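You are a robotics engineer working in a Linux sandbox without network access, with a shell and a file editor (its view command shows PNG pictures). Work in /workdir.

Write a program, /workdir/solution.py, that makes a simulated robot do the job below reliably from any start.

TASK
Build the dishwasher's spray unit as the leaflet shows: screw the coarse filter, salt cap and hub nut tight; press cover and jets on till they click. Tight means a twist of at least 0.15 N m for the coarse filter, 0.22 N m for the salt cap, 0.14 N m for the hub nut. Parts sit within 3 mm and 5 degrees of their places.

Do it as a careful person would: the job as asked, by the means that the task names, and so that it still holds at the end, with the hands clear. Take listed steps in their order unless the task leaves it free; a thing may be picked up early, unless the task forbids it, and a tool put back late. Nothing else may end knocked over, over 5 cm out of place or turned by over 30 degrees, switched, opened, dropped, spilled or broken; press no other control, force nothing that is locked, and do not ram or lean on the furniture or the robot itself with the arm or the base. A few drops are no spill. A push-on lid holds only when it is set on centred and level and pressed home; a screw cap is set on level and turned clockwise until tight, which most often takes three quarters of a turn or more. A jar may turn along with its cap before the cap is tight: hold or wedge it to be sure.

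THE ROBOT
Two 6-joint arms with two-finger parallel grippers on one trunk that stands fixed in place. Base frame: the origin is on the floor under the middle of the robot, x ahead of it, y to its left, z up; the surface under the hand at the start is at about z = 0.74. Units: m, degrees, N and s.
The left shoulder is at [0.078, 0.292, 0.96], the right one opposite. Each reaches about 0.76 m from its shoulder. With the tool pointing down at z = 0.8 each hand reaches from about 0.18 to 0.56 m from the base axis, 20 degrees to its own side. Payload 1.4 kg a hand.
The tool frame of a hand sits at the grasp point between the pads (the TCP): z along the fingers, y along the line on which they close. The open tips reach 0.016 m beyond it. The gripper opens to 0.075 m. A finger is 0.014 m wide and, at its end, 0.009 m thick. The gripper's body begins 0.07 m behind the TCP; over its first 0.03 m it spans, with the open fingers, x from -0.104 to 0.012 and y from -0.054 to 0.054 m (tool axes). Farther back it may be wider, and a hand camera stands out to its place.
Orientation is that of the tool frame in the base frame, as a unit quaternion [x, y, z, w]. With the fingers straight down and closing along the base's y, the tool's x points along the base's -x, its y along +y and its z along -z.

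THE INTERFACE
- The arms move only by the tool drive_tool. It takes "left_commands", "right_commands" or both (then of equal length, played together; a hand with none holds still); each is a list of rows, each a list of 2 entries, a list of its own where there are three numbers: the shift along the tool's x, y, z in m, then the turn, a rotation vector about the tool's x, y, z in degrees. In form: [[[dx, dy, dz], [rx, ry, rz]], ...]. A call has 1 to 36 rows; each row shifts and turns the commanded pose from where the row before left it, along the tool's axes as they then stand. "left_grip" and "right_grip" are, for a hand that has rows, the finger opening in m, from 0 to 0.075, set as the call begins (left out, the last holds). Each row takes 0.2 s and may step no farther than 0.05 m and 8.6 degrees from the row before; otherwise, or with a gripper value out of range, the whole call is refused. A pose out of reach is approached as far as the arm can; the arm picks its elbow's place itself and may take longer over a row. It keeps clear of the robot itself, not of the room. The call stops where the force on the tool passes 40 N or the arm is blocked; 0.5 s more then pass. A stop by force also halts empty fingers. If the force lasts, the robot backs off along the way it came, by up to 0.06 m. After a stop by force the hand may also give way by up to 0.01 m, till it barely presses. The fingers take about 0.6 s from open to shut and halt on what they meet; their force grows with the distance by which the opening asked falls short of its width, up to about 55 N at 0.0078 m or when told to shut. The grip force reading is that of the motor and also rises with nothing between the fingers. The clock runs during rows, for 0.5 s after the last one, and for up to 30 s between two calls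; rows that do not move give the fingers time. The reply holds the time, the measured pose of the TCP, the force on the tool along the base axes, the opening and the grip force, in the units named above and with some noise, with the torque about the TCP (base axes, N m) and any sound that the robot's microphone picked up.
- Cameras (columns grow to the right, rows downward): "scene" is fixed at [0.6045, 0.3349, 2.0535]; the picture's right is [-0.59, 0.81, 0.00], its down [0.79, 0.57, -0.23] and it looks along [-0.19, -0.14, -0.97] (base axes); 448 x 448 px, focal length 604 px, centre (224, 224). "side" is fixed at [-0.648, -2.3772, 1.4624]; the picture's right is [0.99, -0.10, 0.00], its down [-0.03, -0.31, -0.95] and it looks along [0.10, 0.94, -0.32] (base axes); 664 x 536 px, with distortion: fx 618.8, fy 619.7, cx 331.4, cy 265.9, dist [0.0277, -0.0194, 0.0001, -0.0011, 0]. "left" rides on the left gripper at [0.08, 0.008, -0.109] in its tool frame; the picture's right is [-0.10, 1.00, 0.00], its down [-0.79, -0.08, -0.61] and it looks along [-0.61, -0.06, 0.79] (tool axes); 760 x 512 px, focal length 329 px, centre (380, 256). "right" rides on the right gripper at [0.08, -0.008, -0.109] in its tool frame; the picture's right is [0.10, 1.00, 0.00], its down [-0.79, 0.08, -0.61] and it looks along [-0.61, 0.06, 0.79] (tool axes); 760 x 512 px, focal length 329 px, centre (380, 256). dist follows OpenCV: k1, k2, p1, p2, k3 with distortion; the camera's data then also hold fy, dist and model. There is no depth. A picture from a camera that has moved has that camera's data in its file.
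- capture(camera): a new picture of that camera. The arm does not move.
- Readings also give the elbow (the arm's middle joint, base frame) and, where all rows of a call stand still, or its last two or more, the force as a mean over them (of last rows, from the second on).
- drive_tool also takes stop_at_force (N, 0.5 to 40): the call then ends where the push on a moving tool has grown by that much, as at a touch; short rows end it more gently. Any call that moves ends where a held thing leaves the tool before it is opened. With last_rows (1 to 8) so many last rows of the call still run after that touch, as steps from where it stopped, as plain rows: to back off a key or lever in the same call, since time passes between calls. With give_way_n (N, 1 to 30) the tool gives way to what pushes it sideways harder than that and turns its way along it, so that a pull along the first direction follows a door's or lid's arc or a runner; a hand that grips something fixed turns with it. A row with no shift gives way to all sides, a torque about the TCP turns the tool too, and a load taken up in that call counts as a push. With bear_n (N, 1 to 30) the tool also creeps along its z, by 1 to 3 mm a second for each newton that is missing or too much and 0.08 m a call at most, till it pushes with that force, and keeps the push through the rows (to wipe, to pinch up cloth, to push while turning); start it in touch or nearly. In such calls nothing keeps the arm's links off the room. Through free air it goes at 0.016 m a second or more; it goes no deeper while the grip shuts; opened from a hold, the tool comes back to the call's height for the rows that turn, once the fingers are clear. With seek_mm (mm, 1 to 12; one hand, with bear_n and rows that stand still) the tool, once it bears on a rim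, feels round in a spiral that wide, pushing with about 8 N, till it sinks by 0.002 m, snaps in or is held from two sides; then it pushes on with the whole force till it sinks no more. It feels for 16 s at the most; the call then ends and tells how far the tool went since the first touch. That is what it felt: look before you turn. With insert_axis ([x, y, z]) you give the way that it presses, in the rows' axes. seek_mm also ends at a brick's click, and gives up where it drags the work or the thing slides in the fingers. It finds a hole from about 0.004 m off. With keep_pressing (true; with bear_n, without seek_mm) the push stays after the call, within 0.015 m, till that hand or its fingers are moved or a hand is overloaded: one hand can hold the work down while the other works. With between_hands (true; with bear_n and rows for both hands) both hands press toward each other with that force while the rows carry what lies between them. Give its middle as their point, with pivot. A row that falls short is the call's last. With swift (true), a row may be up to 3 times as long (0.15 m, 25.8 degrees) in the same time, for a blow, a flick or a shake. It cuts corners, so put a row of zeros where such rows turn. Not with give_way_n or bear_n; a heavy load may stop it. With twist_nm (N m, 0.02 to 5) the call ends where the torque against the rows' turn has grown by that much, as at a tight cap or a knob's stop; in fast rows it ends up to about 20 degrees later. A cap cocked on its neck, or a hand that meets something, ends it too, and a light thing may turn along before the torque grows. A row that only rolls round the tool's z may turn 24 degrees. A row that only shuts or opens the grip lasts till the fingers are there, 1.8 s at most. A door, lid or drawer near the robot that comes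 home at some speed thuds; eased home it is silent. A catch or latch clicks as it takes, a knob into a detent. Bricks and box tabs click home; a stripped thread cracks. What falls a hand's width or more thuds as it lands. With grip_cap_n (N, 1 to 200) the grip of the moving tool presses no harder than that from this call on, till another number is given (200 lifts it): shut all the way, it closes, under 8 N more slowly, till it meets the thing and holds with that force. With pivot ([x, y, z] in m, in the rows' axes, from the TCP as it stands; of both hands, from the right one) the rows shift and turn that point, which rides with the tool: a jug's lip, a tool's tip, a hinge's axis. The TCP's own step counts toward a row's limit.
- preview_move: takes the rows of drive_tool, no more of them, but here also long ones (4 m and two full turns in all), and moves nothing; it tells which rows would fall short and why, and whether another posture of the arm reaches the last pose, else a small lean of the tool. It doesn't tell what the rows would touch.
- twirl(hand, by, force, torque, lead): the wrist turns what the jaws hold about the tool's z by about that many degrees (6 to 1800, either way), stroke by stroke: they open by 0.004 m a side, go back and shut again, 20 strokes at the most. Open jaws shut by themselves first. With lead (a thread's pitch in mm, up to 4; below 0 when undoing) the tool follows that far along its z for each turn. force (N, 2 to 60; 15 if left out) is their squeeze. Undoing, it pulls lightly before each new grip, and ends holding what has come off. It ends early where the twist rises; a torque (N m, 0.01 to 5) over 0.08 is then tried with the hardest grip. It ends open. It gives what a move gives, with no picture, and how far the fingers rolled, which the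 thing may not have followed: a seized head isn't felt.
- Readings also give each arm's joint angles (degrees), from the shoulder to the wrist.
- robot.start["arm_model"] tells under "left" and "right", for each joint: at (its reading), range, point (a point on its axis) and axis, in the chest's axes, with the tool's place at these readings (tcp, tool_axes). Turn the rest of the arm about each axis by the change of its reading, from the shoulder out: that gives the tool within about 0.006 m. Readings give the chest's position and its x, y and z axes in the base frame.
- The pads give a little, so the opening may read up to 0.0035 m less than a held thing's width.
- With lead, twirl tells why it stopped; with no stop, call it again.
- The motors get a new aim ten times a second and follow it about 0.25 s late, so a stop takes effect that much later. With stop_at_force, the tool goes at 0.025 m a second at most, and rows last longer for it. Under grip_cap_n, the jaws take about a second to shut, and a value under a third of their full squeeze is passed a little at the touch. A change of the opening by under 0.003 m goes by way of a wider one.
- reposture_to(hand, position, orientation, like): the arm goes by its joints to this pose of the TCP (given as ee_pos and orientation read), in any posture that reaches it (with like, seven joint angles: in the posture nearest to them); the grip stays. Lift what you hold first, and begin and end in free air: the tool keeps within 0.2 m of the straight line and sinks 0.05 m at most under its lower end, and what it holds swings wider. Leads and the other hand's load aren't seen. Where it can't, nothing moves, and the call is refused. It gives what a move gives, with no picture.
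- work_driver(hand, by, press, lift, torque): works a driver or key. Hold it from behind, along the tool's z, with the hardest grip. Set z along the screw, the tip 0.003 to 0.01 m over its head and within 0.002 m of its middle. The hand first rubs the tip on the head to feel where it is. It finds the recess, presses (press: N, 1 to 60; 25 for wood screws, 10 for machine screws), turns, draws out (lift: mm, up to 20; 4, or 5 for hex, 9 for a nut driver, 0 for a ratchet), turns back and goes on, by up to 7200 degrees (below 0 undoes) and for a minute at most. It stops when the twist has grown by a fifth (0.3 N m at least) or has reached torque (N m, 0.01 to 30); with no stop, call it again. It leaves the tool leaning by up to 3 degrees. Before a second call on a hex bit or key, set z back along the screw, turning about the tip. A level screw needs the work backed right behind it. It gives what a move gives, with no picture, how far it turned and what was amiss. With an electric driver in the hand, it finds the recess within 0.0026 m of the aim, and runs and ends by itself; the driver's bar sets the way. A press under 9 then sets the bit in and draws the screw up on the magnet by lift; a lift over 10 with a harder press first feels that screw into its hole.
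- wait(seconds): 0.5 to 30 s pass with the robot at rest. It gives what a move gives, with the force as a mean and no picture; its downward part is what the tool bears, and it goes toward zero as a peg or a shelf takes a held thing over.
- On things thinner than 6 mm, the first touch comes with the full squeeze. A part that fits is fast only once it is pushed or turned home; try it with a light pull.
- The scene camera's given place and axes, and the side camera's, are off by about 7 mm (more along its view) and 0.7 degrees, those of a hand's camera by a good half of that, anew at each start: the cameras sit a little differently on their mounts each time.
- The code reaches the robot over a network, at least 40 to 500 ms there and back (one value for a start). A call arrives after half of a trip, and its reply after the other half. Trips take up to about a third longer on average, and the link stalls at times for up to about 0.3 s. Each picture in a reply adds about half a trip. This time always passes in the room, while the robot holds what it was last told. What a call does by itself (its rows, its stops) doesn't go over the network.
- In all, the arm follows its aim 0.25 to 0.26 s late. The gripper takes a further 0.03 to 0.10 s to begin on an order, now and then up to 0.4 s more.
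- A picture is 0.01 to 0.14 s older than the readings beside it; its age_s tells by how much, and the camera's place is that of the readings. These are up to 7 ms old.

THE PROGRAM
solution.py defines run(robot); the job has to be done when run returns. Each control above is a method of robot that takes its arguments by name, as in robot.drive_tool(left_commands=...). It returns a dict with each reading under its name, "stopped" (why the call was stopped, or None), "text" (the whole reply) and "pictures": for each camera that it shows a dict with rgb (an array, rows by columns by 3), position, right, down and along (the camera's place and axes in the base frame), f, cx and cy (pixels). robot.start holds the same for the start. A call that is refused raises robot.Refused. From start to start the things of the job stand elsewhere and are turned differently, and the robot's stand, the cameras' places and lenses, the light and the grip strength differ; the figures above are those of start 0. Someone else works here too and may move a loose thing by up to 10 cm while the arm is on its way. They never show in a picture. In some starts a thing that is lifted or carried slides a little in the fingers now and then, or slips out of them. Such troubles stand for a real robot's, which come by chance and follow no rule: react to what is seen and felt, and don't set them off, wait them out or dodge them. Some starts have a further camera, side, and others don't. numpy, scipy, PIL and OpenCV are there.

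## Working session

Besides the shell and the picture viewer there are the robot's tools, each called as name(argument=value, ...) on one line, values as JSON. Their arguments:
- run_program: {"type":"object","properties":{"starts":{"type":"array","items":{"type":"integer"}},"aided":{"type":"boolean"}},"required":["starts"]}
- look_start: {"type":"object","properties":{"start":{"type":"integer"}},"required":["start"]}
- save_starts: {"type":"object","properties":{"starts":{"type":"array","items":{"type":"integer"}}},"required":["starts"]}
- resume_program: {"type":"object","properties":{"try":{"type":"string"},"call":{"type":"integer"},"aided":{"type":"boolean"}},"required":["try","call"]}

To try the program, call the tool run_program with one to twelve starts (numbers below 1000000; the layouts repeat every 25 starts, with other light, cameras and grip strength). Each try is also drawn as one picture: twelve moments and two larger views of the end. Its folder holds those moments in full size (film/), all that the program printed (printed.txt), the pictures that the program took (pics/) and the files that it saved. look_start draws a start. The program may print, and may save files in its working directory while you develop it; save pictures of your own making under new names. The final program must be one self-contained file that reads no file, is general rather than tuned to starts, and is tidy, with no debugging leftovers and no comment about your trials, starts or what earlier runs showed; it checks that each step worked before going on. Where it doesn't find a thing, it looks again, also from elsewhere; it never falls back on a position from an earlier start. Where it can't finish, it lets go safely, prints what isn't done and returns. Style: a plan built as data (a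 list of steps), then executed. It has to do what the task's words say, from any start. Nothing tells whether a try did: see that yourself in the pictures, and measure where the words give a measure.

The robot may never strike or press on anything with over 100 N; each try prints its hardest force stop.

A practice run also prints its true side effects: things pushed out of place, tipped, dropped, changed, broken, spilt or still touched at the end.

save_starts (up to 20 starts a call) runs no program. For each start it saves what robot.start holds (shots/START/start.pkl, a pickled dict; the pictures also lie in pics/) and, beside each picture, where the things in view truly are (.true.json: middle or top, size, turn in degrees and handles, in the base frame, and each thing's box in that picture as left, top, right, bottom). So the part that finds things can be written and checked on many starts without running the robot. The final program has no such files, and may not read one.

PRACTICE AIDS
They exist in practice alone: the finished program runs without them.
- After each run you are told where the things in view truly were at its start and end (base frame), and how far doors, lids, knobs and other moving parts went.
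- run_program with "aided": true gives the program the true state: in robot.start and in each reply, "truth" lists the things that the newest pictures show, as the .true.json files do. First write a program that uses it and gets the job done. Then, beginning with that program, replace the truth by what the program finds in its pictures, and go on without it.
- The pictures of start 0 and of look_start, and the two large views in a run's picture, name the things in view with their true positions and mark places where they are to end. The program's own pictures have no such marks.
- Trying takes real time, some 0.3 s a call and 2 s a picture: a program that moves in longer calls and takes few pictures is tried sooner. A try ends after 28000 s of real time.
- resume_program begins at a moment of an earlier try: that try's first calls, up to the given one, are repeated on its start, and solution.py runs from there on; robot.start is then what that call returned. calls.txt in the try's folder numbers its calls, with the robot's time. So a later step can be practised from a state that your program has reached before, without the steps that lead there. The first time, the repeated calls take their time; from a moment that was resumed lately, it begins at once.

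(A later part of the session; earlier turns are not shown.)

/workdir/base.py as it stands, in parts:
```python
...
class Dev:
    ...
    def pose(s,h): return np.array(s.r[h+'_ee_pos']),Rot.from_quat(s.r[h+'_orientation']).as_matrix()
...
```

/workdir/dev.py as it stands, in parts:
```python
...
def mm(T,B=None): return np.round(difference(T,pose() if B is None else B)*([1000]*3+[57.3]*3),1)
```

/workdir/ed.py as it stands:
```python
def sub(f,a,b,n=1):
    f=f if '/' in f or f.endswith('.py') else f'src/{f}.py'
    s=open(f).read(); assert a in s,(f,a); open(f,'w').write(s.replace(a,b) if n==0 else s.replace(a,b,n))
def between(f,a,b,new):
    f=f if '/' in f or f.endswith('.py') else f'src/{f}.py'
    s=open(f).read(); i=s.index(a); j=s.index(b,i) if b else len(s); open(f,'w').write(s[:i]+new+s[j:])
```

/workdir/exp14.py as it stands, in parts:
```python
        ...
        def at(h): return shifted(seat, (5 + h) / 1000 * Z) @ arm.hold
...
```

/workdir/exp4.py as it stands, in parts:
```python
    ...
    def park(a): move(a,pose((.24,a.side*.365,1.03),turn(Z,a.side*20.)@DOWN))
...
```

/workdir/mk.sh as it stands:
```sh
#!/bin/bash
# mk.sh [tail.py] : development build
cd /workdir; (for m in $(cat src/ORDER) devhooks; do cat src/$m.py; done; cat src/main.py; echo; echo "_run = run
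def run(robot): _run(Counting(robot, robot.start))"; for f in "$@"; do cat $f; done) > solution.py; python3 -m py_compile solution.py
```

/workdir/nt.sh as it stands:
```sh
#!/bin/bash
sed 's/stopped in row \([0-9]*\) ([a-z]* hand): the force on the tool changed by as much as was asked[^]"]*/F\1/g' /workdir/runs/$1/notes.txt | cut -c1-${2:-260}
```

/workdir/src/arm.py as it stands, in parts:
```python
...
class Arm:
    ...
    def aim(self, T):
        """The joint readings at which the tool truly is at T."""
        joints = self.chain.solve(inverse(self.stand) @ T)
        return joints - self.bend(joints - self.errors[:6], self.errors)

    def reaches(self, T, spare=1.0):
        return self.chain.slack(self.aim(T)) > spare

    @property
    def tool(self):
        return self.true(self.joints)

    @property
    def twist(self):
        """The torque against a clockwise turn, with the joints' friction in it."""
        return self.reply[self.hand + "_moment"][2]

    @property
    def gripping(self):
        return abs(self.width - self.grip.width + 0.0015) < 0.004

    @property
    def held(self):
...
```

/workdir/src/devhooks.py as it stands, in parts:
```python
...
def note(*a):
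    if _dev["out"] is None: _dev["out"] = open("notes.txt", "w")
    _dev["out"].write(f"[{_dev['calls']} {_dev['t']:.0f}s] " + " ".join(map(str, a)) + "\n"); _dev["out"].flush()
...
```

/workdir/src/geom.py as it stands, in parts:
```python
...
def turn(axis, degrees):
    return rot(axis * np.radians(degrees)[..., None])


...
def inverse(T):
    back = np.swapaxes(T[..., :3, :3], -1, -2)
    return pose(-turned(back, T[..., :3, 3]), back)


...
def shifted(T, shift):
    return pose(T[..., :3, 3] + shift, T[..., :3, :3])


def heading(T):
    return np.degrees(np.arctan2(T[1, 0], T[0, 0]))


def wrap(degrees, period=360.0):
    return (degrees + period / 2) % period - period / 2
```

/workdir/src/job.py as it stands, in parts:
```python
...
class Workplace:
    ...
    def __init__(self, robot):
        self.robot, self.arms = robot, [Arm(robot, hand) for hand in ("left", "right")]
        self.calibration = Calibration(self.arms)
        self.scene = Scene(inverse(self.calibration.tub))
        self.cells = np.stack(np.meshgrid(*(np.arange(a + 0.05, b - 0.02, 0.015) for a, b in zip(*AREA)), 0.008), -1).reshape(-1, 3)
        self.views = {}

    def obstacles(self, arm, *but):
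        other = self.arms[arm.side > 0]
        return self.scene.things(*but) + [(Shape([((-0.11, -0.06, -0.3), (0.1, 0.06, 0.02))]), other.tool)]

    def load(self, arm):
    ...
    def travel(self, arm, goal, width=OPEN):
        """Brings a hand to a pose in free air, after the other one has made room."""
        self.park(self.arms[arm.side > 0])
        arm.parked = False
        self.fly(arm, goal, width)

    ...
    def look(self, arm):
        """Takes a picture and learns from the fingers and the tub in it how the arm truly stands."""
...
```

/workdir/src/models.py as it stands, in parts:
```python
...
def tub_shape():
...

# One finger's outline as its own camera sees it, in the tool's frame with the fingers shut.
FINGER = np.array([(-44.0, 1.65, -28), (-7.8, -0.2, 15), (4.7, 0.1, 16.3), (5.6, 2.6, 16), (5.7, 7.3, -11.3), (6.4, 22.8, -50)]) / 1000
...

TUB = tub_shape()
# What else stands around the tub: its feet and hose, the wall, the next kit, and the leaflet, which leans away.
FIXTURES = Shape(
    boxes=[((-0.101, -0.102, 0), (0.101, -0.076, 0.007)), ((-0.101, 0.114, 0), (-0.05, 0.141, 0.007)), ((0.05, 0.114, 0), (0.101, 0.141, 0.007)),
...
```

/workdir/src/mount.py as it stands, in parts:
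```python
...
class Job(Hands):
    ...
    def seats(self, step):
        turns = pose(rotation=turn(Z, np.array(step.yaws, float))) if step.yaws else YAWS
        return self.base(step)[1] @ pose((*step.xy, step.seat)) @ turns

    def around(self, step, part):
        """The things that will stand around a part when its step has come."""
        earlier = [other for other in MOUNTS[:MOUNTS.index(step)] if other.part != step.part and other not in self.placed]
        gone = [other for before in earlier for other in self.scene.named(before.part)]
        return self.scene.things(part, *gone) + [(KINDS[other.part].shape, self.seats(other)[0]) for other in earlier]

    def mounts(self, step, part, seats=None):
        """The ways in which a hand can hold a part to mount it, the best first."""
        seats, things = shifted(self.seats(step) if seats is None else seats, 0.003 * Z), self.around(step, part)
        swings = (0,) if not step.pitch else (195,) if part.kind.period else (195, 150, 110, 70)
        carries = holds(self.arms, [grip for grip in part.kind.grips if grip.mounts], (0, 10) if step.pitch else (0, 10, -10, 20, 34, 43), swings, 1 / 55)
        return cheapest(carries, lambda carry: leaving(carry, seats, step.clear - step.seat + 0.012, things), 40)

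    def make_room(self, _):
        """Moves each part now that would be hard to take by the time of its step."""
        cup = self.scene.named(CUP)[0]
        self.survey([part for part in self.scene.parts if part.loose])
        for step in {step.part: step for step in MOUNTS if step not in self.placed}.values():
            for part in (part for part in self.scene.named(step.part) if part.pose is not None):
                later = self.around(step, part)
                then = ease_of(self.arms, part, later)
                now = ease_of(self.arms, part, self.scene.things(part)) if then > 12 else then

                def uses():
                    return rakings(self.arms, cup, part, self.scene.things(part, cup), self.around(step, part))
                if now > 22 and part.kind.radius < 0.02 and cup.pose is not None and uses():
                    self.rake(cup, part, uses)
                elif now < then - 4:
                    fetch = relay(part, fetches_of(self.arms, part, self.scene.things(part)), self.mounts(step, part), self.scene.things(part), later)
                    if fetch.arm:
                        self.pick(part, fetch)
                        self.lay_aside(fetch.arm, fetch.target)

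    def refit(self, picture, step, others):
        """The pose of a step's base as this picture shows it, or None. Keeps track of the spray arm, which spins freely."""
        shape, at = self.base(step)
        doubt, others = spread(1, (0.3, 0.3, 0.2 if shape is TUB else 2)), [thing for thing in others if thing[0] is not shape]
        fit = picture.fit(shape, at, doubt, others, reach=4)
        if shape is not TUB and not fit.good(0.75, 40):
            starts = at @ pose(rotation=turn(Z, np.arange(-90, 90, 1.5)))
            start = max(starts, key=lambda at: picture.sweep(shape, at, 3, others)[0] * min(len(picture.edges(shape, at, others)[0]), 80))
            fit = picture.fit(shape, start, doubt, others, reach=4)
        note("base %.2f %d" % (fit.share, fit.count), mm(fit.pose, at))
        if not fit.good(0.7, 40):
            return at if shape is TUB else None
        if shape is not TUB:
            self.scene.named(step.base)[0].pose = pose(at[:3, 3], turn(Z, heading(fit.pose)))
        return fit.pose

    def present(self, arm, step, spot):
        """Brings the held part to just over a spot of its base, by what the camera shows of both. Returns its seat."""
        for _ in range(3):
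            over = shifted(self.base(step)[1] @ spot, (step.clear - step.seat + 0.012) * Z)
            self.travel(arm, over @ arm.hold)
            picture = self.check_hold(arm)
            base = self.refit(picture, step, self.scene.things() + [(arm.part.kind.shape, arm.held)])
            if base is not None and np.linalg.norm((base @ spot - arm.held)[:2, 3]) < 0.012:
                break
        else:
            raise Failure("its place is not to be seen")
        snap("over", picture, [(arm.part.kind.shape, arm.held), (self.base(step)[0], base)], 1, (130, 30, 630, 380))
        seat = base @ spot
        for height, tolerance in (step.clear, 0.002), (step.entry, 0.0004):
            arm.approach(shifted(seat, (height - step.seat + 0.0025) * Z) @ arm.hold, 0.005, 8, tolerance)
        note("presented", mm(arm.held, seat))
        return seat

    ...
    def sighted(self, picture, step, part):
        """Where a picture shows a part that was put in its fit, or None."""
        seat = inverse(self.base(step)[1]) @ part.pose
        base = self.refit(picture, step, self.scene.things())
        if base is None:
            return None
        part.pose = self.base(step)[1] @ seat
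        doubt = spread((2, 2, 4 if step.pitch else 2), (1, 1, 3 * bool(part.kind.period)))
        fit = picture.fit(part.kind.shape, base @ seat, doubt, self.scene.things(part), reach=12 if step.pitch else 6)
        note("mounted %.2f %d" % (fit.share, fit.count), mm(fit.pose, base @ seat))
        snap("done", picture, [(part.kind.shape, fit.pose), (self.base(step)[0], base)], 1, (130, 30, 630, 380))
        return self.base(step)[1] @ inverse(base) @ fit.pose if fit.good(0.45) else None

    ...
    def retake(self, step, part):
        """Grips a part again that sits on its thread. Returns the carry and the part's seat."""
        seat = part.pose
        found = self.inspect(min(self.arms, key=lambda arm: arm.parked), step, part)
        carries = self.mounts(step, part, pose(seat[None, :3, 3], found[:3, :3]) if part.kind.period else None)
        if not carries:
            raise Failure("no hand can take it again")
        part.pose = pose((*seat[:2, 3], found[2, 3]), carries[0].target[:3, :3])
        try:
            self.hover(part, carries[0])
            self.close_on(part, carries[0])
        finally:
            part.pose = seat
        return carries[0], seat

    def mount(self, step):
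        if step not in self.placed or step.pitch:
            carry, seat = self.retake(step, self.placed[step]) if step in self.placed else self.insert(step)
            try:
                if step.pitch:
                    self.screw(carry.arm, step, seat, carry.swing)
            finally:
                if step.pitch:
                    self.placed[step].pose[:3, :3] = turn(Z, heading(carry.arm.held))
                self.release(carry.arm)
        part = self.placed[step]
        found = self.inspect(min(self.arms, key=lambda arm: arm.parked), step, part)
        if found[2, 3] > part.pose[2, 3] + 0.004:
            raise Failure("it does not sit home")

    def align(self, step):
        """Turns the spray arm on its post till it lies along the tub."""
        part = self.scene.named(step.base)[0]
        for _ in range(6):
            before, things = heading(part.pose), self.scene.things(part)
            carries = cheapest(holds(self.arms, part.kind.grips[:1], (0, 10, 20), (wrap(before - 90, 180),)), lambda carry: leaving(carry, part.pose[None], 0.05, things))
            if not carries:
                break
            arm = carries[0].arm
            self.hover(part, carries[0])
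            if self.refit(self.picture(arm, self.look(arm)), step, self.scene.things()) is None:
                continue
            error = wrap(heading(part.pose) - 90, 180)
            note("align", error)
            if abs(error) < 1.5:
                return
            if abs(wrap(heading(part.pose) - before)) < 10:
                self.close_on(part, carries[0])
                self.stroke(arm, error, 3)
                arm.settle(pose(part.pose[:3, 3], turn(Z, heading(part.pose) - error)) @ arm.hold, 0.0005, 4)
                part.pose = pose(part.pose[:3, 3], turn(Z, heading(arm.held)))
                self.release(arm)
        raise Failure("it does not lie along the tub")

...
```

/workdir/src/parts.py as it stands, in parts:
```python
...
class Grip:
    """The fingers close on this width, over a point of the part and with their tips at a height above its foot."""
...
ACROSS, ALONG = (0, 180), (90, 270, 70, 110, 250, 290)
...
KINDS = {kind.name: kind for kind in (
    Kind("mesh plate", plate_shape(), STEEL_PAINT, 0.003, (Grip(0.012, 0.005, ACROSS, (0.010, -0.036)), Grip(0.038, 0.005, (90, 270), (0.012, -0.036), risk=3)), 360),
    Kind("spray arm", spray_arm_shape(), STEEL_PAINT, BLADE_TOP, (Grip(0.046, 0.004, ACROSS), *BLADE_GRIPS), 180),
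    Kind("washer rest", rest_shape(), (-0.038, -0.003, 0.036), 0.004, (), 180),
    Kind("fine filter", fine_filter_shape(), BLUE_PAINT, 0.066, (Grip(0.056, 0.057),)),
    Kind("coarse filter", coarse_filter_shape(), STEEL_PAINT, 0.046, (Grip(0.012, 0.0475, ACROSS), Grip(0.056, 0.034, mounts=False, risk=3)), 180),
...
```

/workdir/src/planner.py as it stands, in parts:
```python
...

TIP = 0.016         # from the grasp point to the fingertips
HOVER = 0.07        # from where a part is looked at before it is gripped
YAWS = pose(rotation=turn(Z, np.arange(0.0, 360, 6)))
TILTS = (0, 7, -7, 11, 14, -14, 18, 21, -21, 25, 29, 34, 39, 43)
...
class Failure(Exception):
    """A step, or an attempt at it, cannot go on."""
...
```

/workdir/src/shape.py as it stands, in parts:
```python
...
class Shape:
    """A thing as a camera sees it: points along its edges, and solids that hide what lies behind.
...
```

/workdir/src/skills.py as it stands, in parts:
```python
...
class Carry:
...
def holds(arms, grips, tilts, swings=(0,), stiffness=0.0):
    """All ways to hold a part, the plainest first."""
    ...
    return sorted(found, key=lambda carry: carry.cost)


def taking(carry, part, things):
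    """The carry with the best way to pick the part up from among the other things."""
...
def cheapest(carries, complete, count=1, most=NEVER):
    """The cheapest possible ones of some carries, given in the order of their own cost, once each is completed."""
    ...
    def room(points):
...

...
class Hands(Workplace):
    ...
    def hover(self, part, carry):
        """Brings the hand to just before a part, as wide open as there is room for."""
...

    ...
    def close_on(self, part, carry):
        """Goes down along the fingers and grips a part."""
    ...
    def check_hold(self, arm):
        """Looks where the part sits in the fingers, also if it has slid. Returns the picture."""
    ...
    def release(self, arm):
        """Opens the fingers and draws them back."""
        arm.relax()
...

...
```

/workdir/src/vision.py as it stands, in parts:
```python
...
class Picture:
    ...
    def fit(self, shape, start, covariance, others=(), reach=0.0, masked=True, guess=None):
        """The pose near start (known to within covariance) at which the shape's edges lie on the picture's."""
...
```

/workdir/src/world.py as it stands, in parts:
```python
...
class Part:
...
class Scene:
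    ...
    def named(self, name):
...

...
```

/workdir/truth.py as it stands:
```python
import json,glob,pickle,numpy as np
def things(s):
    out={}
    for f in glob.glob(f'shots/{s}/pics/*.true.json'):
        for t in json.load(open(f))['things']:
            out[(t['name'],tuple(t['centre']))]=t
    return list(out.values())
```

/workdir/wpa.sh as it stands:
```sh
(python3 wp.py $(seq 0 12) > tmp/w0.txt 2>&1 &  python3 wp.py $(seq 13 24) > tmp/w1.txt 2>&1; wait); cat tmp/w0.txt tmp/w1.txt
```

```bash
cd /workdir; for s in 2 21 24 13 7 15; do echo "== $s"; grep -h TRIAL runs/034_start$s/notes.txt | awk '{print $4,$6,$7}' | sort | uniq -c | awk '{printf "%s:v%s r%s %s; ", $1,$2,$3,$4}'; echo; done; grep -h TRIAL runs/034_start2/notes.txt | head -12 | cut -c1-700
```

```text
== 2
1:v0 r132 FIRST; 2:v0 r48 MISS; 1:v0 r90 FIRST; 1:v0 r90 LATER; 1:v0 r90 MISS; 1:v1 r132 FIRST; 1:v1 r48 FIRST; 1:v1 r48 LATER; 2:v1 r90 FIRST; 1:v1 r90 MISS; 1:v2 r132 FIRST; 2:v2 r48 FIRST; 1:v2 r90 FIRST; 1:v2 r90 LATER; 1:v2 r90 MISS; 1:v3 r132 FIRST; 1:v3 r48 FIRST; 1:v3 r48 MISS; 2:v3 r90 FIRST; 1:v3 r90 MISS; 
== 21
1:v0 r-132 LATER; 2:v0 r-132 MISS; 3:v0 r-90 FIRST; 2:v1 r-132 FIRST; 1:v1 r-138 MISS; 2:v1 r-90 FIRST; 1:v1 r-90 LATER; 1:v2 r-132 FIRST; 1:v2 r-138 MISS; 1:v2 r-48 LATER; 2:v2 r-90 FIRST; 1:v2 r-90 MISS; 1:v3 r-132 FIRST; 1:v3 r-138 MISS; 1:v3 r-48 FIRST; 2:v3 r-90 FIRST; 1:v3 r-90 MISS; 
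== 24
2:v0 r-132 MISS; 1:v0 r-138 MISS; 3:v0 r-90 MISS; 2:v1 r-132 MISS; 1:v1 r-138 MISS; 1:v1 r-90 FIRST; 2:v1 r-90 MISS; 2:v2 r-132 MISS; 1:v2 r-138 MISS; 3:v2 r-90 MISS; 2:v3 r-132 MISS; 1:v3 r-138 MISS; 3:v3 r-90 MISS; 
== 13
1:v0 r42 FIRST; 2:v0 r42 MISS; 1:v0 r90 FIRST; 2:v0 r90 MISS; 1:v1 r42 LATER; 2:v1 r42 MISS; 1:v1 r90 FIRST; 2:v1 r90 MISS; 1:v2 r42 LATER; 2:v2 r42 MISS; 1:v2 r90 FIRST; 2:v2 r90 MISS; 1:v3 r42 LATER; 2:v3 r42 MISS; 1:v3 r90 FIRST; 1:v3 r90 LATER; 1:v3 r90 MISS; 
== 7
1:v0 r-132 MISS; 2:v0 r-90 MISS; 1:v0 r42 MISS; 1:v1 r-132 MISS; 1:v1 r-54 MISS; 1:v1 r-90 FIRST; 1:v1 r138 MISS; 1:v1 r42 MISS; 1:v1 r54 MISS; 1:v2 r-132 FIRST; 1:v2 r-66 MISS; 1:v2 r-90 FIRST; 1:v2 r42 MISS; 1:v2 r54 MISS; 1:v3 r-138 MISS; 1:v3 r-90 FIRST; 1:v3 r132 MISS; 1:v3 r138 MISS; 1:v3 r42 MISS; 1:v3 r48 MISS; 
== 15
1:v0 r90 FIRST; 1:v1 r90 FIRST; 1:v2 r90 FIRST; 1:v3 r90 MISS; 
[283 595s] TRIAL 0 rel 90 FIRST <0.81 yaw -0.3 peg[0.4 0.1 1.8] jet[-0.1 -0.6 14.8]> <0.82 yaw -0.3 peg[0.6 0.  1.7] jet[-0.9 -1.6 10.3]> <0.87 yaw -0.1 peg[-0.3  0.3  0.2] jet[-0.1 -0.7  7.8]> <0.80 yaw -0.2 peg[-0.  -0.2 -0.3] jet[-0.2 -0.5  5.8]> <0.80 yaw -0.5 peg[ 0.6 -0.1 -0.9] jet[-0.4 -0.3  3.5]> <0.78 yaw -0.5 peg[ 0.9 -0.4 -1.7] jet[-0.1 -0.5  2.3]> <0.78 yaw -0.6 peg[ 0.9 -0.6 -1.9] jet[-0.1 -0.7  1.7]> [ 1.  -0.1 -1.4]
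[303 639s] TRIAL 1 rel 90 MISS <0.86 yaw -0.3 peg[0.7 0.2 1.4] jet[-0.3 -0.4 13.4]> [ 0.5 -1.1 -6.4] <0.30 yaw -6.5 peg[14.9  0.3  0.7] jet[ 1.  -1.6 -6.6]> P22 False [ 2.9 -2.5 -3.6] seek False [  0.4  -2.5 -10.2]
[334 678s] TRIAL 2 rel 90 LATER <0.87 yaw -0.2 peg[-0.2  0.9  1.7] jet[ 0.3  0.3 13.7]> [ 1.6 -0.1 -1.9] [ 3.3 -0.5 -2.2] <0.77 yaw -0.9 peg[ 1.6 -0.4 -3.5] jet[ 3.3 -0.7 -1.7]> P22 True [ 2.5  1.2 -4.8]
[353 703s] TRIAL 3 rel 90 FIRST <0.79 yaw -0.2 peg[ 0.  -0.5  0.5] jet[-0.3 -0.4 14. ]> <0.81 yaw -0.4 peg[ 0.5 -0.2  0.9] jet[1.  0.6 2.1]> [ 0.5 -0.2 -7.5]
[402 779s] TRIAL 0 rel 48 MISS <0.91 yaw 0.1 peg[-0.3  0.7 -0.3] jet[ 1.1 -0.  12.9]> <0.93 yaw 0.0 peg[-0.1  0.3  0.4] jet[-1.1 -0.1 10.4]> <0.93 yaw 0.1 peg[-0.2  0.6 -0.5] jet[-0.6 -0.3  7.2]> <0.91 yaw 0.1 peg[-0.3  0.7 -0.6] jet[-0.8 -0.2  7. ]> <0.90 yaw 2.1 peg[-3.   4.1 -0.2] jet[-0.7  0.2  3.8]> <0.90 yaw 2.2 peg[-3.2  3.9 -0.8] jet[-1.2 -0.1  3.4]> <0.90 yaw 2.2 peg[-3.5  3.9 -3.5] jet[-1.3  0.3 -0.2]> [-0.2  1.1 -1.6] <0.91 yaw 2.2 peg[-3.4  3.6 -5. ] jet[-0.1  0.5 -2.4]> P22 False [-0.6  0.7  0.5] seek False [-1.6 -0.8 -6. ]
[422 803s] TRIAL 1 rel 48 FIRST <0.90 yaw -0.0 peg[-0.4 -0.  -0.4] jet[ 0.9  0.2 12.9]> [ 0.4 -2.7 -6.3]
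[447 832s] TRIAL 2 rel 48 FIRST <0.92 yaw 0.0 peg[0.1 0.5 0.8] jet[ 0.4 -0.2 13.7]> [-1.1 -1.1 -2.1] [ 0.1 -0.8 -6.4]
[466 863s] TRIAL 3 rel 48 FIRST <0.93 yaw -0.2 peg[-0.2 -0.3  0.6] jet[-0.4  0.  13.9]> <0.90 yaw -2.6 peg[ 4.3 -3.5 -1.7] jet[ 0.5 -0.6  2.1]> [ 2.3 -4.3 -6.3]
[505 931s] TRIAL 0 rel 90 MISS <0.83 yaw -0.3 peg[ 0.6 -0.2  1.1] jet[ 0.5  0.1 13.7]> <0.84 yaw -0.3 peg[ 0.7 -0.1  0.8] jet[ 0.2  0.3 10.4]> <0.83 yaw -0.2 peg[ 0.2 -0.   1. ] jet[0.  0.5 8.3]> <0.79 yaw -0.3 peg[ 0.3 -0.3  0.8] jet[0.4 0.2 6.2]> <0.40 yaw 4.8 peg[-10.8   0.6  -1.2] jet[-0.3  0.1  3.9]> <0.36 yaw 5.5 peg[-12.3   0.6  -0.1] jet[-0.3  0.   2.4]> <0.36 yaw 2.8 peg[-6.1  0.  -0.1] jet[-0.1  0.4  0.3]> [  0.5   0.6 -36.8] <0.26 yaw 4.3 peg[-9.4 -0.1 -4.2] jet[  0.5   0.5 -36.7]> P22 False [  1.9   0.8 -44.3] seek False [ -1.   -0.4 -46. ]
[536 970s] TRIAL 1 rel 90 FIRST <0.86 yaw -0.1 peg[0.5 0.4 1.3] jet[ 0.4 -0.2 13.7]> [ 2.3  0.1 -4.7]
[562 1018s] TRIAL 2 rel 90 MISS <0.85 yaw -0.3 peg[ 0.2 -0.4  0.9] jet[ 1.3  0.4 13.2]> [-2.  -1.3 -2.7] [-1.2 -1.2 -4.3] <0.74 yaw 3.6 peg[-9.5 -1.4 -3.6] jet[-1.2 -1.6 -4.1]> P22 False [-1.2 -1.6 -8.6] seek False [ -2.5  -0.3 -10.4]
[581 1052s] TRIAL 3 rel 90 FIRST <0.87 yaw -0.3 peg[ 0.5 -0.3  1.1] jet[-0.1 -0.1 13.4]> <0.88 yaw -3.0 peg[ 6.1 -1.  -2.7] jet[-0.3 -0.9 -0.4]> [ 2.7 -1.8 -7.4]
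```

View /workdir/runs/034_start2/film.png

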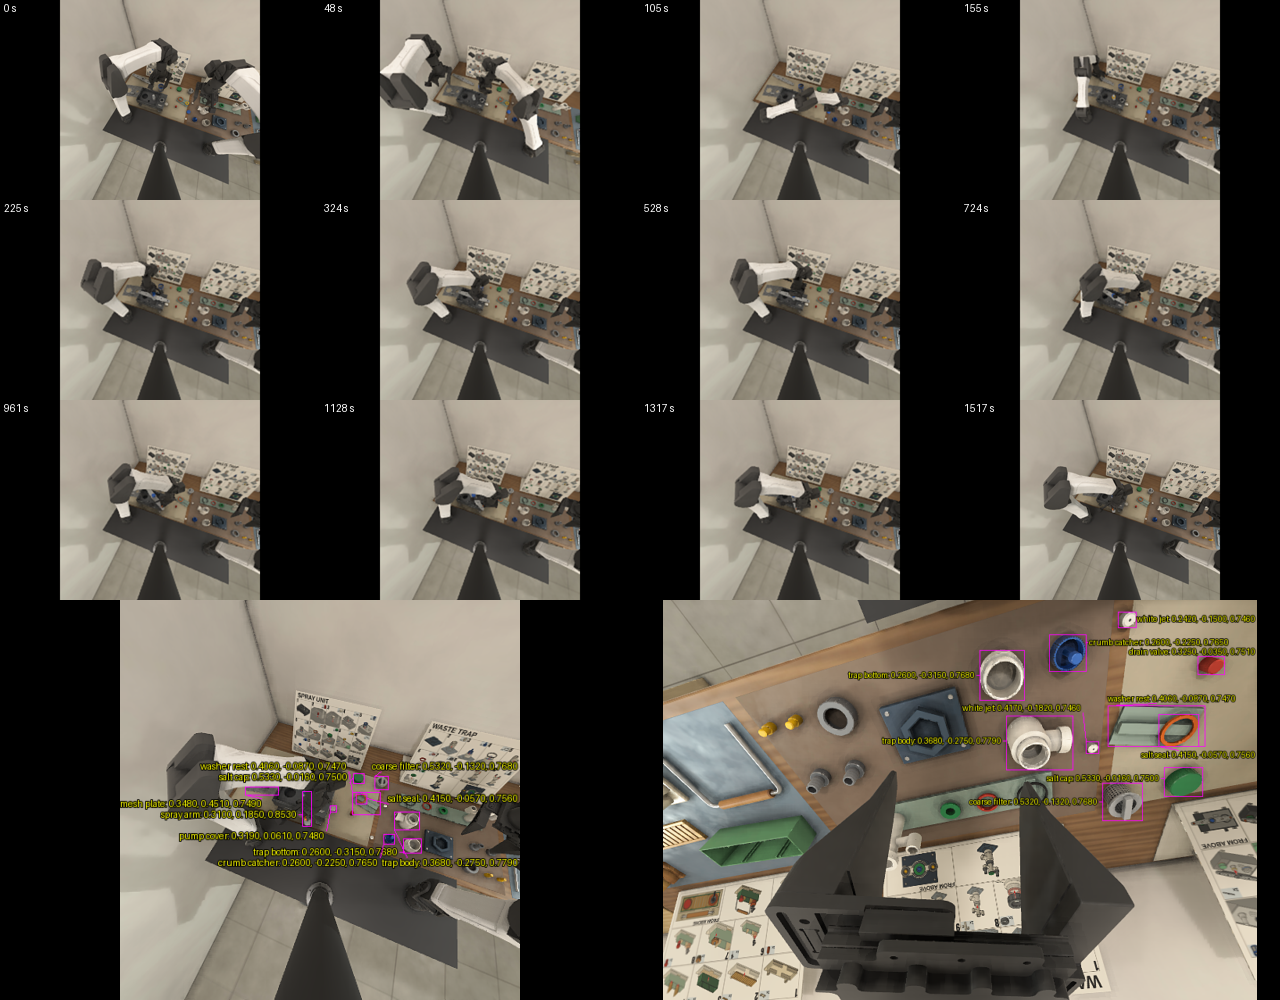

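```bash
cd /workdir; for s in 4 22; do echo == $s; bash nt.sh 033_start$s 170 | tail -42 | grep -v "down\|shut\|lifted\|located"; done; ls runs/033_start4/*.jpg | tail -8
```

```text
== 4
[960 2065s] look left tub 0.84 67 [-0.5 -0.9 -0.2 -0.1 -0.1 -0.2]
[960 2065s] in hand 0.88 22 / 0.88 22 [2.5 0.1 0.1 0.  0.  0. ] [ 2.8  0.1 -0.3  0.1  0.3 -0. ]
[960 2065s] base 0.82 106 [-1.2  0.   0.1  0.2  0.  -0. ]
[967 2074s] presented [-0.   0.2  7.2  0.2 -0.1 -0.1]
[968 2076s] lowered 8 ["F7"] [-2.4  1.5  3.7  0.4  0.2 -0.1] [-0.2, 0.1, -0.3]
[969 2078s] lowered 12 ['heard: snap', "F10"] [-2.7  0.2 -2.3 -0.1 -0.2 -0.1] [1.3, -0.4, 0.9]
[974 2084s] look left tub 0.77 66 [ 0.1  0.6  0.1 -0.  -0.1  0. ]
[974 2084s] base 0.89 101 [-0.4  1.3  0.1 -0.   0.   2.6]
[974 2084s] mounted 0.79 55 [ 0.2 -0.9 -0.1  0.3 -0.5 -0. ]
[977 2094s] look left tub 0.85 67 [ 0.1 -5.2 -5.7 -0.4 -0.  -0.2]
[977 2094s] base 0.90 84 [-1.1  0.2  0.8  0.  -0.  -0.1]
[977 2094s] align -12.868336076294952
[1002 2125s] look left tub 0.80 59 [ 2.2 -4.6 -6.2 -0.2  0.1 -0.1]
[1002 2125s] base 0.64 85 [ 0.3  1.8 -0.6  0.2  0.1  0.2]
[1005 2132s] look left tub 0.80 59 [ 1.  -5.8 -6.4 -0.4  0.  -0.3]
[1005 2132s] base 0.65 84 [-0.6  1.7 -0.2  0.1  0.   0. ]
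[1008 2138s] look left tub 0.78 58 [ 1.7 -5.1 -6.4 -0.3  0.1 -0.1]
[1008 2138s] base 0.68 92 [-0.1  2.1 -0.3  0.2  0.1  0.1]
[1012 2146s] look left tub 0.81 60 [ 1.5 -4.4 -6.3 -0.3  0.1 -0.1]
[1012 2146s] base 0.63 83 [-0.1  2.3 -0.6  0.2  0.   0.2]
[1015 2152s] look left tub 0.80 59 [ 0.9 -5.6 -6.2 -0.4  0.  -0.2]
[1015 2152s] base 0.64 84 [-0.8  1.7 -0.2  0.2  0.   0. ]
[1015 2152s] FAILURE align spray arm it does not lie along the tub
[1018 2158s] look left tub 0.79 58 [ 2.  -4.7 -6.2 -0.4  0.1 -0. ]
[1018 2158s] base 0.66 86 [ 0.3  2.6 -0.1  0.1  0.1  0.2]
[1021 2164s] look left tub 0.79 59 [ 1.2 -5.4 -6.1 -0.2  0.1 -0.2]
[1021 2164s] base 0.62 83 [-0.5  2.7  0.2 -0.  -0.   0. ]
[1024 2169s] look left tub 0.80 59 [ 1.5 -4.8 -6.3 -0.3  0.1 -0.1]
[1024 2169s] base 0.66 89 [-0.2  2.  -0.4  0.2  0.1  0.1]
[1027 2175s] look left tub 0.81 61 [ 1.6 -5.  -6.  -0.3  0.1 -0.1]
[1027 2175s] base 0.63 82 [-0.2  2.2 -0.2  0.1  0.1  0.2]
[1030 2180s] look left tub 0.80 59 [ 2.1 -4.6 -6.1 -0.2  0.  -0.1]
[1030 2180s] base 0.60 79 [ 0.3  2.7 -0.3  0.1  0.   0.2]
[1033 2186s] look left tub 0.79 58 [ 0.7 -5.5 -6.3 -0.3  0.1 -0.3]
[1033 2186s] base 0.70 93 [-0.9  1.6 -0.4  0.2  0.   0. ]
[1033 2186s] align 0.22053459124617802
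== 22
[915 1801s] ===== white jet 3.3 right Grip(width=0.016, height=0.003, yaws=(), xy=(0, 0), mounts=True, roll=0) tilt 0 0 [ 202.6 -262.     0.    -0.    -0.     6. ] [-10. 
[918 1811s] look right tub 0.00 0 [0. 0. 0. 0. 0. 0.]
[928 1831s] look right tub 1.00 92 [-0.1  0.5 -0.8 -0.1 -0.1  0.1]
[928 1831s] in hand 0.92 23 / 0.92 23 [-0.5  0.  -0.1 -0.   0.1  0. ] [-0.3 -0.  -0.3 -0.1  0.6  0. ]
[928 1831s] base 0.97 77 [-0.8 -0.4  0.6 -0.1  0.1  0.1]
[938 1841s] presented [-0.1 -0.7  6.8 -0.1  0.1  0. ]
[939 1843s] lowered 8 ["F7"] [ 0.1 -1.   1.6  0.  -0.1 -0.1] [-3.6, -2.1, 1.3]
[940 1846s] pressed 15 ["F9"] [0.1, 0.7, 1.5]
[941 1849s] pressed 20 ["F13"] [-1.1, 0.4, 2.8]
[942 1852s] pressed 25 ["F15"] [-2.8, -0.9, 1.5]
[944 1858s] pressed 30 [] [3.0, 0.6, 2.1]
[944 1858s] FAILURE press white jet it does not click
[948 1870s] look right tub 0.00 0 [0. 0. 0. 0. 0. 0.]
[948 1870s] in hand 1.00 24 / 1.00 24 [-0.1  0.1 -0.   0.  -0.   0. ] [-0.1  0.1 -0.1  0.  -0.3 -0. ]
[950 1874s] aside ["F6"] [ 0.1  1.8 -0.2  0.   0.2 -0.2]
[954 1880s] ===== white jet 3.3 right Grip(width=0.016, height=0.003, yaws=(), xy=(0, 0), mounts=True, roll=0) tilt 0 0 [ 209.1 -318.2    0.     0.     0.    -0.2] [-10. 
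[957 1884s] look right tub 0.00 0 [0. 0. 0. 0. 0. 0.]
[970 1906s] look right tub 1.00 91 [-0.4 -0.  -0.3 -0.1 -0.   0. ]
[970 1906s] in hand 1.00 26 / 0.96 25 [-0.4 -0.   0.3 -0.  -0.   0. ] [-1.4  0.1  1.8 -0.   0.8  0. ]
[970 1906s] base 0.80 69 [-0.9 -0.6  0.6 -0.2  0.1 -7.2]
[980 1921s] presented [ 0.2  0.8  8.   0.2  0.2 -0. ]
[981 1923s] lowered 8 ["F10"] [ 0.6  0.3 -1.6  0.5 -0.2  0.1] [0.1, 0.6, 1.0]
[982 1926s] pressed 15 ['heard: snap', "F11"] [-0.2, 0.5, 0.4]
[987 1931s] look right tub 0.99 101 [ 0.5 -0.4 -0.3 -0.  -0.1 -0.1]
[987 1931s] base 0.78 65 [-0.3 -1.   0.5 -0.1  0.  -0.9]
[987 1931s] mounted 0.97 68 [ 0.2  0.2 -0.6  0.1 -0.1 -0. ]
[990 1936s] look right tub 0.97 91 [-0.7  0.4 -0.4 -0.2  0.1  0.1]
[990 1936s] base 0.76 96 [-0.8  0.2  0.6 -0.1  0.   0.3]
[990 1936s] align -15.723953795577884
[1008 1959s] look right tub 0.92 77 [ 0.4  0.1 -0.1 -0.2  0.1 -0.1]
[1008 1959s] base 0.73 96 [ 1.  -0.4  0.7 -0.1  0.  -0.4]
[1008 1959s] align -0.7287727872065801
runs/033_start4/v0896_over.jpg
runs/033_start4/v0916_done.jpg
runs/033_start4/v0920_at.jpg
runs/033_start4/v0938_held.jpg
runs/033_start4/v0947_at.jpg
runs/033_start4/v0960_held.jpg
runs/033_start4/v0960_over.jpg
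runs/033_start4/v0974_done.jpg
```

```bash
cd /workdir; cp -r src old/src_034; cat > tmp/e.py <<'EOF'
from ed import *
sub('arm','''    @property
    def held(self):''','''    @property
    def anchored(self):
        """Whether the hand holds a part that stands in its place."""
        return self.part is not None and self.part.pose is not None

    @property
    def held(self):''')
sub('models','''TUB = tub_shape()
''','''TUB = tub_shape()
HAND = Shape([((-0.11, -0.06, -0.3), (0.1, 0.06, -0.05)), ((-0.07, -0.045, -0.05), (0.01, 0.045, TIP))])   # as the other hand must avoid it
''')
sub('planner','''TIP = 0.016         # from the grasp point to the fingertips
''','')
sub('models','''# One finger's outline''','''TIP = 0.016   # from the grasp point to the fingertips
# One finger's outline''')
sub('job','''        self.views = {}

    def obstacles(self, arm, *but):
        other = self.arms[arm.side > 0]
        return self.scene.things(*but) + [(Shape([((-0.11, -0.06, -0.3), (0.1, 0.06, 0.02))]), other.tool)]
''','''        self.views, self.busy = {}, self.arms[0]

    def other(self, arm):
        return self.arms[arm.side > 0]

    def obstacles(self, arm):
        return self.scene.things() + [(HAND, self.other(arm).tool)]
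''')
sub('job','''        """Brings a hand to a pose in free air, after the other one has made room."""
        self.park(self.arms[arm.side > 0])
        arm.parked = False
''','''        """Brings a hand to a pose in free air. The other one makes room, unless it holds something."""
        if self.other(arm).part is None:
            self.park(self.other(arm))
        arm.parked, self.busy = False, arm
''')
sub('arm','''    @property
    def anchored(self):
        """Whether the hand holds a part that stands in its place."""
        return self.part is not None and self.part.pose is not None

''','')
sub('mount','min(self.arms, key=lambda arm: arm.parked)','self.busy',0)
sub('mount','''        seats, things = shifted(self.seats(step) if seats is None else seats, 0.003 * Z), self.around(step, part)
''','''        seats, things, arms = shifted(self.seats(step) if seats is None else seats, 0.003 * Z), self.around(step, part), self.arms
        if step.base != "tub":
            helper = self.steadying(step)
            arms, things = [self.other(helper.arm)], things + [(HAND, helper.source @ helper.hold)]
''')
sub('mount','''carries = holds(self.arms, [grip for grip in part.kind.grips if grip.mounts]''','''carries = holds(arms, [grip for grip in part.kind.grips if grip.mounts]''')
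sub('mount','''    def make_room(self, _):''','''    def steadying(self, step):
        """How the hand that is farther from a peg can hold the other end of the spray arm, which spins and rocks on its post."""
        peg, blade = self.seats(step)[0, :3, 3], Part(KINDS[step.base], self.base(step)[1])
        grips = [Grip(width, 0.003, ACROSS, (-np.sign(step.xy[0]) * x, 0), risk=risk) for x, width, risk in ((0.13, 0.027, 0), (0.105, 0.0315, 2))]
        things = [thing for thing in self.around(step, None) if thing[0] is not blade.kind.shape]
        things.append((Shape(tubes=[(*peg[:2], 0, 0.09, 0.19, 0.5)]), pose()))
        found = cheapest(holds([self.arms[int(peg[1] > 0)]], grips, TILTS), lambda carry: taking(carry, blade, things))
        if not found:
            raise Failure("no hand can hold the spray arm")
        return found[0]

    def steady(self, step):
        """Takes hold of the spray arm for a jet."""
        blade = self.scene.named(step.base)[0]
        for _ in range(3):
            carry, before = self.steadying(step), heading(blade.pose)
            self.hover(blade, carry)
            picture = self.picture(carry.arm, self.look(carry.arm))
            if self.refit(picture, step, self.obstacles(carry.arm)) is not None and abs(wrap(heading(blade.pose) - before)) < 6:
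                note("steady", carry.arm.hand, "%.1f" % carry.cost, carry.grip.xy, "tilt %.0f" % np.degrees(np.arccos(-carry.hold[2, 2])), mm(carry.source @ carry.hold)[:3])
                return self.close_on(blade, carry)
        raise Failure("the spray arm is not to be seen")

    def spin(self, degrees):
        """Notes that the spray arm, with the jets on it, now points that way."""
        blade = self.scene.named("spray arm")[0]
        change = pose(rotation=turn(Z, degrees - heading(blade.pose)))
        for step, part in self.placed.items():
            if blade.kind.name in (step.part, step.base):
                part.pose = change @ part.pose

    def make_room(self, _):''')
sub('mount','''            self.scene.named(step.base)[0].pose = pose(at[:3, 3], turn(Z, heading(fit.pose)))
''','''            self.spin(heading(fit.pose))
''')
sub('mount','''            self.travel(arm, over @ arm.hold)
            picture = self.check_hold(arm)
            base = self.refit(picture, step, self.scene.things() + [(arm.part.kind.shape, arm.held)])
''','''            self.travel(arm, over @ arm.hold)
            if step.base != "tub" and self.other(arm).part is None:
                self.steady(step)
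            picture = self.check_hold(arm)
            base = self.refit(picture, step, self.obstacles(arm) + [(arm.part.kind.shape, arm.held)])
''')
sub('mount','''                self.release(carry.arm)
        part = self.placed[step]
''','''                self.release(carry.arm)
            if self.other(carry.arm).part:
                self.release(self.other(carry.arm))
            self.busy = carry.arm
        part = self.placed[step]
''')
sub('mount','''                part.pose = pose(part.pose[:3, 3], turn(Z, heading(arm.held)))
                self.release(arm)''','''                self.spin(heading(arm.held))
                self.release(arm)''')
sub('mount','''        seat = inverse(self.base(step)[1]) @ part.pose
        base = self.refit(picture, step, self.scene.things())
        if base is None:
            return None
        part.pose = self.base(step)[1] @ seat
''','''        seat = inverse(self.base(step)[1]) @ part.pose
        base = self.refit(picture, step, self.obstacles(self.busy))
        if base is None:
            return None
''')
EOF
python3 tmp/e.py 2>&1 || PYTHONPATH=. python3 tmp/e.py; ./mk.sh; head -20 an8.py; head -30 dev.py; time bash wpa.sh
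```

```text
from dev import *

class R: pass
def setup(s):
    r=R(); r.start=pickle.load(open(f'shots/{s}/start.pkl','rb')); tub,parts=layout(s)
    if tub is None: return None
    arms=[Arm(r,h) for h in('left','right')]
    for a in arms: a.calibrate(a.errors,tub)
    S=Scene(inverse(tub))
    for n,T in parts:
        free=[p for p in S.named(n) if p.pose is None]
        if free: free[0].pose=inverse(tub)@T
    return arms,S
if __name__=='__main__':
  for s in range(25):
    x=setup(s)
    if x is None: continue
    arms,S=x; row=[]; t=time.process_time()
    for p in S.parts:
        if p.pose is None or not p.kind.grips: continue
import os; os.environ['OMP_NUM_THREADS']=os.environ['OPENBLAS_NUM_THREADS']='1'
import pickle,sys,glob,time
for _m in open('/workdir/src/ORDER').read().split(): exec(compile(open(f'/workdir/src/{_m}.py').read(),f'src/{_m}.py','exec'))
np.set_printoptions(precision=2,suppress=True,linewidth=200)
def read(pic): return pose(pic['position'],Rotation.from_matrix(np.array([pic['right'],pic['down'],pic['along']]).T).as_matrix())
def MOUNT(h):
    s=1 if h=='left' else -1
    return pose((.08,s*.00786,-.109),Rotation.from_matrix([[-s*.0974,-.787,-.6092],[.99525,-s*.0772,-s*.0594],[0,-.6121,.7908]]).as_matrix())
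def canvas(pic,z=1,gain=1): return cv2.resize(np.clip(pic.rgb[:,:,::-1]*gain,0,255).astype('uint8'),None,fx=z,fy=z,interpolation=cv2.INTER_CUBIC)
def draw(im,pic,shape,at,others=(),col=(0,255,0),z=1,masked=True):
    for u in pic.edges(shape,at,others,masked)[2]: cv2.circle(im,np.int32(((u+.5)*z-.5)*16),12,col,-1,cv2.LINE_AA,4)
def montage(ims,cols,name='tmp/a.png'):
    h=max(i.shape[0] for i in ims); w=max(i.shape[1] for i in ims)
    ims=[cv2.copyMakeBorder(i,0,h-i.shape[0],0,w-i.shape[1],cv2.BORDER_CONSTANT) for i in ims]
    while len(ims)%cols: ims.append(ims[0]*0)
    cv2.imwrite('/workdir/'+name,np.vstack([np.hstack(ims[i:i+cols]) for i in range(0,len(ims),cols)]))
from truth import things as _things
def layout(s):
    """true poses: tub, list of (name, pose)"""
    T={}
    for k in (s%25,s%25+25):
        for t in _things(k): T[t['name'],tuple(t['centre'])]=t
    T=list(T.values()); T=[t for i,t in enumerate(T) if not any(u['name']==t['name'] and np.linalg.norm(np.subtract(u['centre'],t['centre']))<.005 for u in T[:i])]
    P=lambda t:pose((*t['centre'][:2],t['foot_top_z'][0]),turn(Z,float(t['yaw'])))
    c=[t for t in T if t['name']=='crumb catcher']
    tub=P(c[0])@pose((-.41,.05,0),turn(Z,90.)) if c else None
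    return tub,[(t['name'],P(t)) for t in T]
cv2.setNumThreads(1)
_sums={}
def relook(run,call):
0 28s mesh:L11 [ >fine:l7 RAKE [-93.  42.] [[-108.0, 43.0], [-111.0, 43.0], [-111.0, 193.0], [-68.0, 218.0]]  ] >coarse:l9t29 >salt:r10 salt:L4s150 >orange:r10
1 11s [ ] >coarse:l8 salt:R8t10s150 >white:r8
2 16s [ ] >coarse:r6 >salt:r9 salt:L4s150 >orange:l7
3 31s >pump:r11 [ >orange:r9 ] >fine:r13t43 >fine:l12t39 >coarse:l19h salt:R8t10s150 >bearing:r14 >spray:l16t34P >hub:r9 >orange:r6
4 41s >mesh:l19 mesh:L14 [ >fine:r8 >fine:l3 RAKE [-97.  55.] [[-111.0, 56.0], [-111.0, 56.0], [-111.0, 191.0], [-68.0, 216.0]]  >fine:l2 RAKE [-106.  -15.] [[-111.0, -15.0], [-111.0, -15.0], [-111.0, -120.0], [-86.0, -163.0]]  ] coarse:L6t10 salt:R6t10s150 >white:r12 >white:r12
5 25s >pump:l21r-15 [ >orange:r41 ] >fine:r11 coarse:L7t10 salt:R6t10s150 >hub:r7
6 30s mesh:L10 [ >fine:l9 RAKE [-101.   55.] [[-111.0, 55.0], [-111.0, 55.0], [-111.0, 190.0], [-68.0, 215.0]]  ] >coarse:r9 salt:R6t10s150 >white:r8
7 22s drain:R11 >pump:l17t39 [ >white:r8 ] >fine:r17t39 coarse:L6t10 salt:R8t10s150 >hub:r7 >orange:r7 >white:r12t34
8 27s >pump:r8 [ >white:l24a3 ] >fine:l10t29 >coarse:r9 salt:L5s150 >bearing:r11 >spray:l14P >hub:r11t29
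9 22s [ ] >coarse:r12t34 >salt:r12t29 salt:L4s150 >bearing:r12 >spray:l14P >orange:r10
10 26s >pump:r18h mesh:L10 [ >fine:l15 RAKE [-127.   39.] [[-112.0, 39.0], [-111.0, 39.0], [-111.0, 204.0], [-68.0, 229.0]]  ] >coarse:r10 salt:R6s70 hub:R6t10 >white:r9
11 21s drain:R11 [ ] >fine:l11t34 >coarse:r12t29 >salt:r14t29 salt:L4s150 >spray:l12P >orange:r10 >white:r9
12 26s drain:R11 >pump:r19t34 >mesh:l11 [ ] >coarse:r9 >salt:r11 salt:L4s150 >spray:l13P >hub:r7 >orange:l13t34 >white:r7
13 20s >mesh:l9 [ >white:l12 ] >salt:r7 salt:L4s150 >hub:r7 >orange:l8
14 20s pump:L12 [ ] >coarse:l13t39 >salt:r12t34 salt:L4s150 >hub:r7 >orange:r13 >white:r8
15 22s >pump:l15t34 [ ] fine:L12 >coarse:r9 salt:R8s70 >hub:r8 >orange:r9 >white:r7
16 25s >drain:r17t39 >pump:r23t39h pump:R27t34 [ >salt:l12 ] >fine:l14t43 coarse:L6t10 salt:L5t10 >bearing:r12 >spray:l15t34P >hub:r8
17 27s >mesh:l11 [ ] >fine:l11t34 >coarse:l6 salt:L4s150 >bearing:r11 >spray:l13P >hub:r7 >orange:r13a3
18 22s mesh:L14 [ >orange:l13 ] >coarse:r8 salt:R6s70 hub:R6t10 >white:r8
19 17s >drain:r6 [ ] >coarse:l12t39 >salt:r12 salt:L4s150 >spray:l14P
20 34s >pump:r9 mesh:L14 [ >fine:l8t29 RAKE [ 91. -32.] [[106.0, -32.0], [107.0, -32.0], [122.0, -32.0], [147.0, -32.0]]  ] coarse:L7t10 >salt:r12t34 salt:L4s150 >spray:l13P >hub:r7 white:R15
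21 12s pump:L13 [ ] >salt:r11t29 salt:L4s150 >white:l11
22 30s >pump:r15h >mesh:l19t39 mesh:L31t34W [ ] >coarse:r12 coarse:R6t10 salt:R6s70 >spray:r24t29P >orange:r30 orange:L24t34 FAIL orange jet[174.   4.] >white:r27 white:L24t34 FAIL white jet[ 150. -330.]
23 27s >mesh:l14 mesh:L10 [ ] >fine:r13t34 >coarse:r12t34 salt:R5s110 >spray:l13P hub:R8t10 >orange:r15a3 >orange:r11t29 >white:r12
24 14s [ ] >salt:l8 salt:L4s150 >hub:r11 >orange:r6
real	5m50.503s
user	9m41.837s
sys	0m18.422s
```

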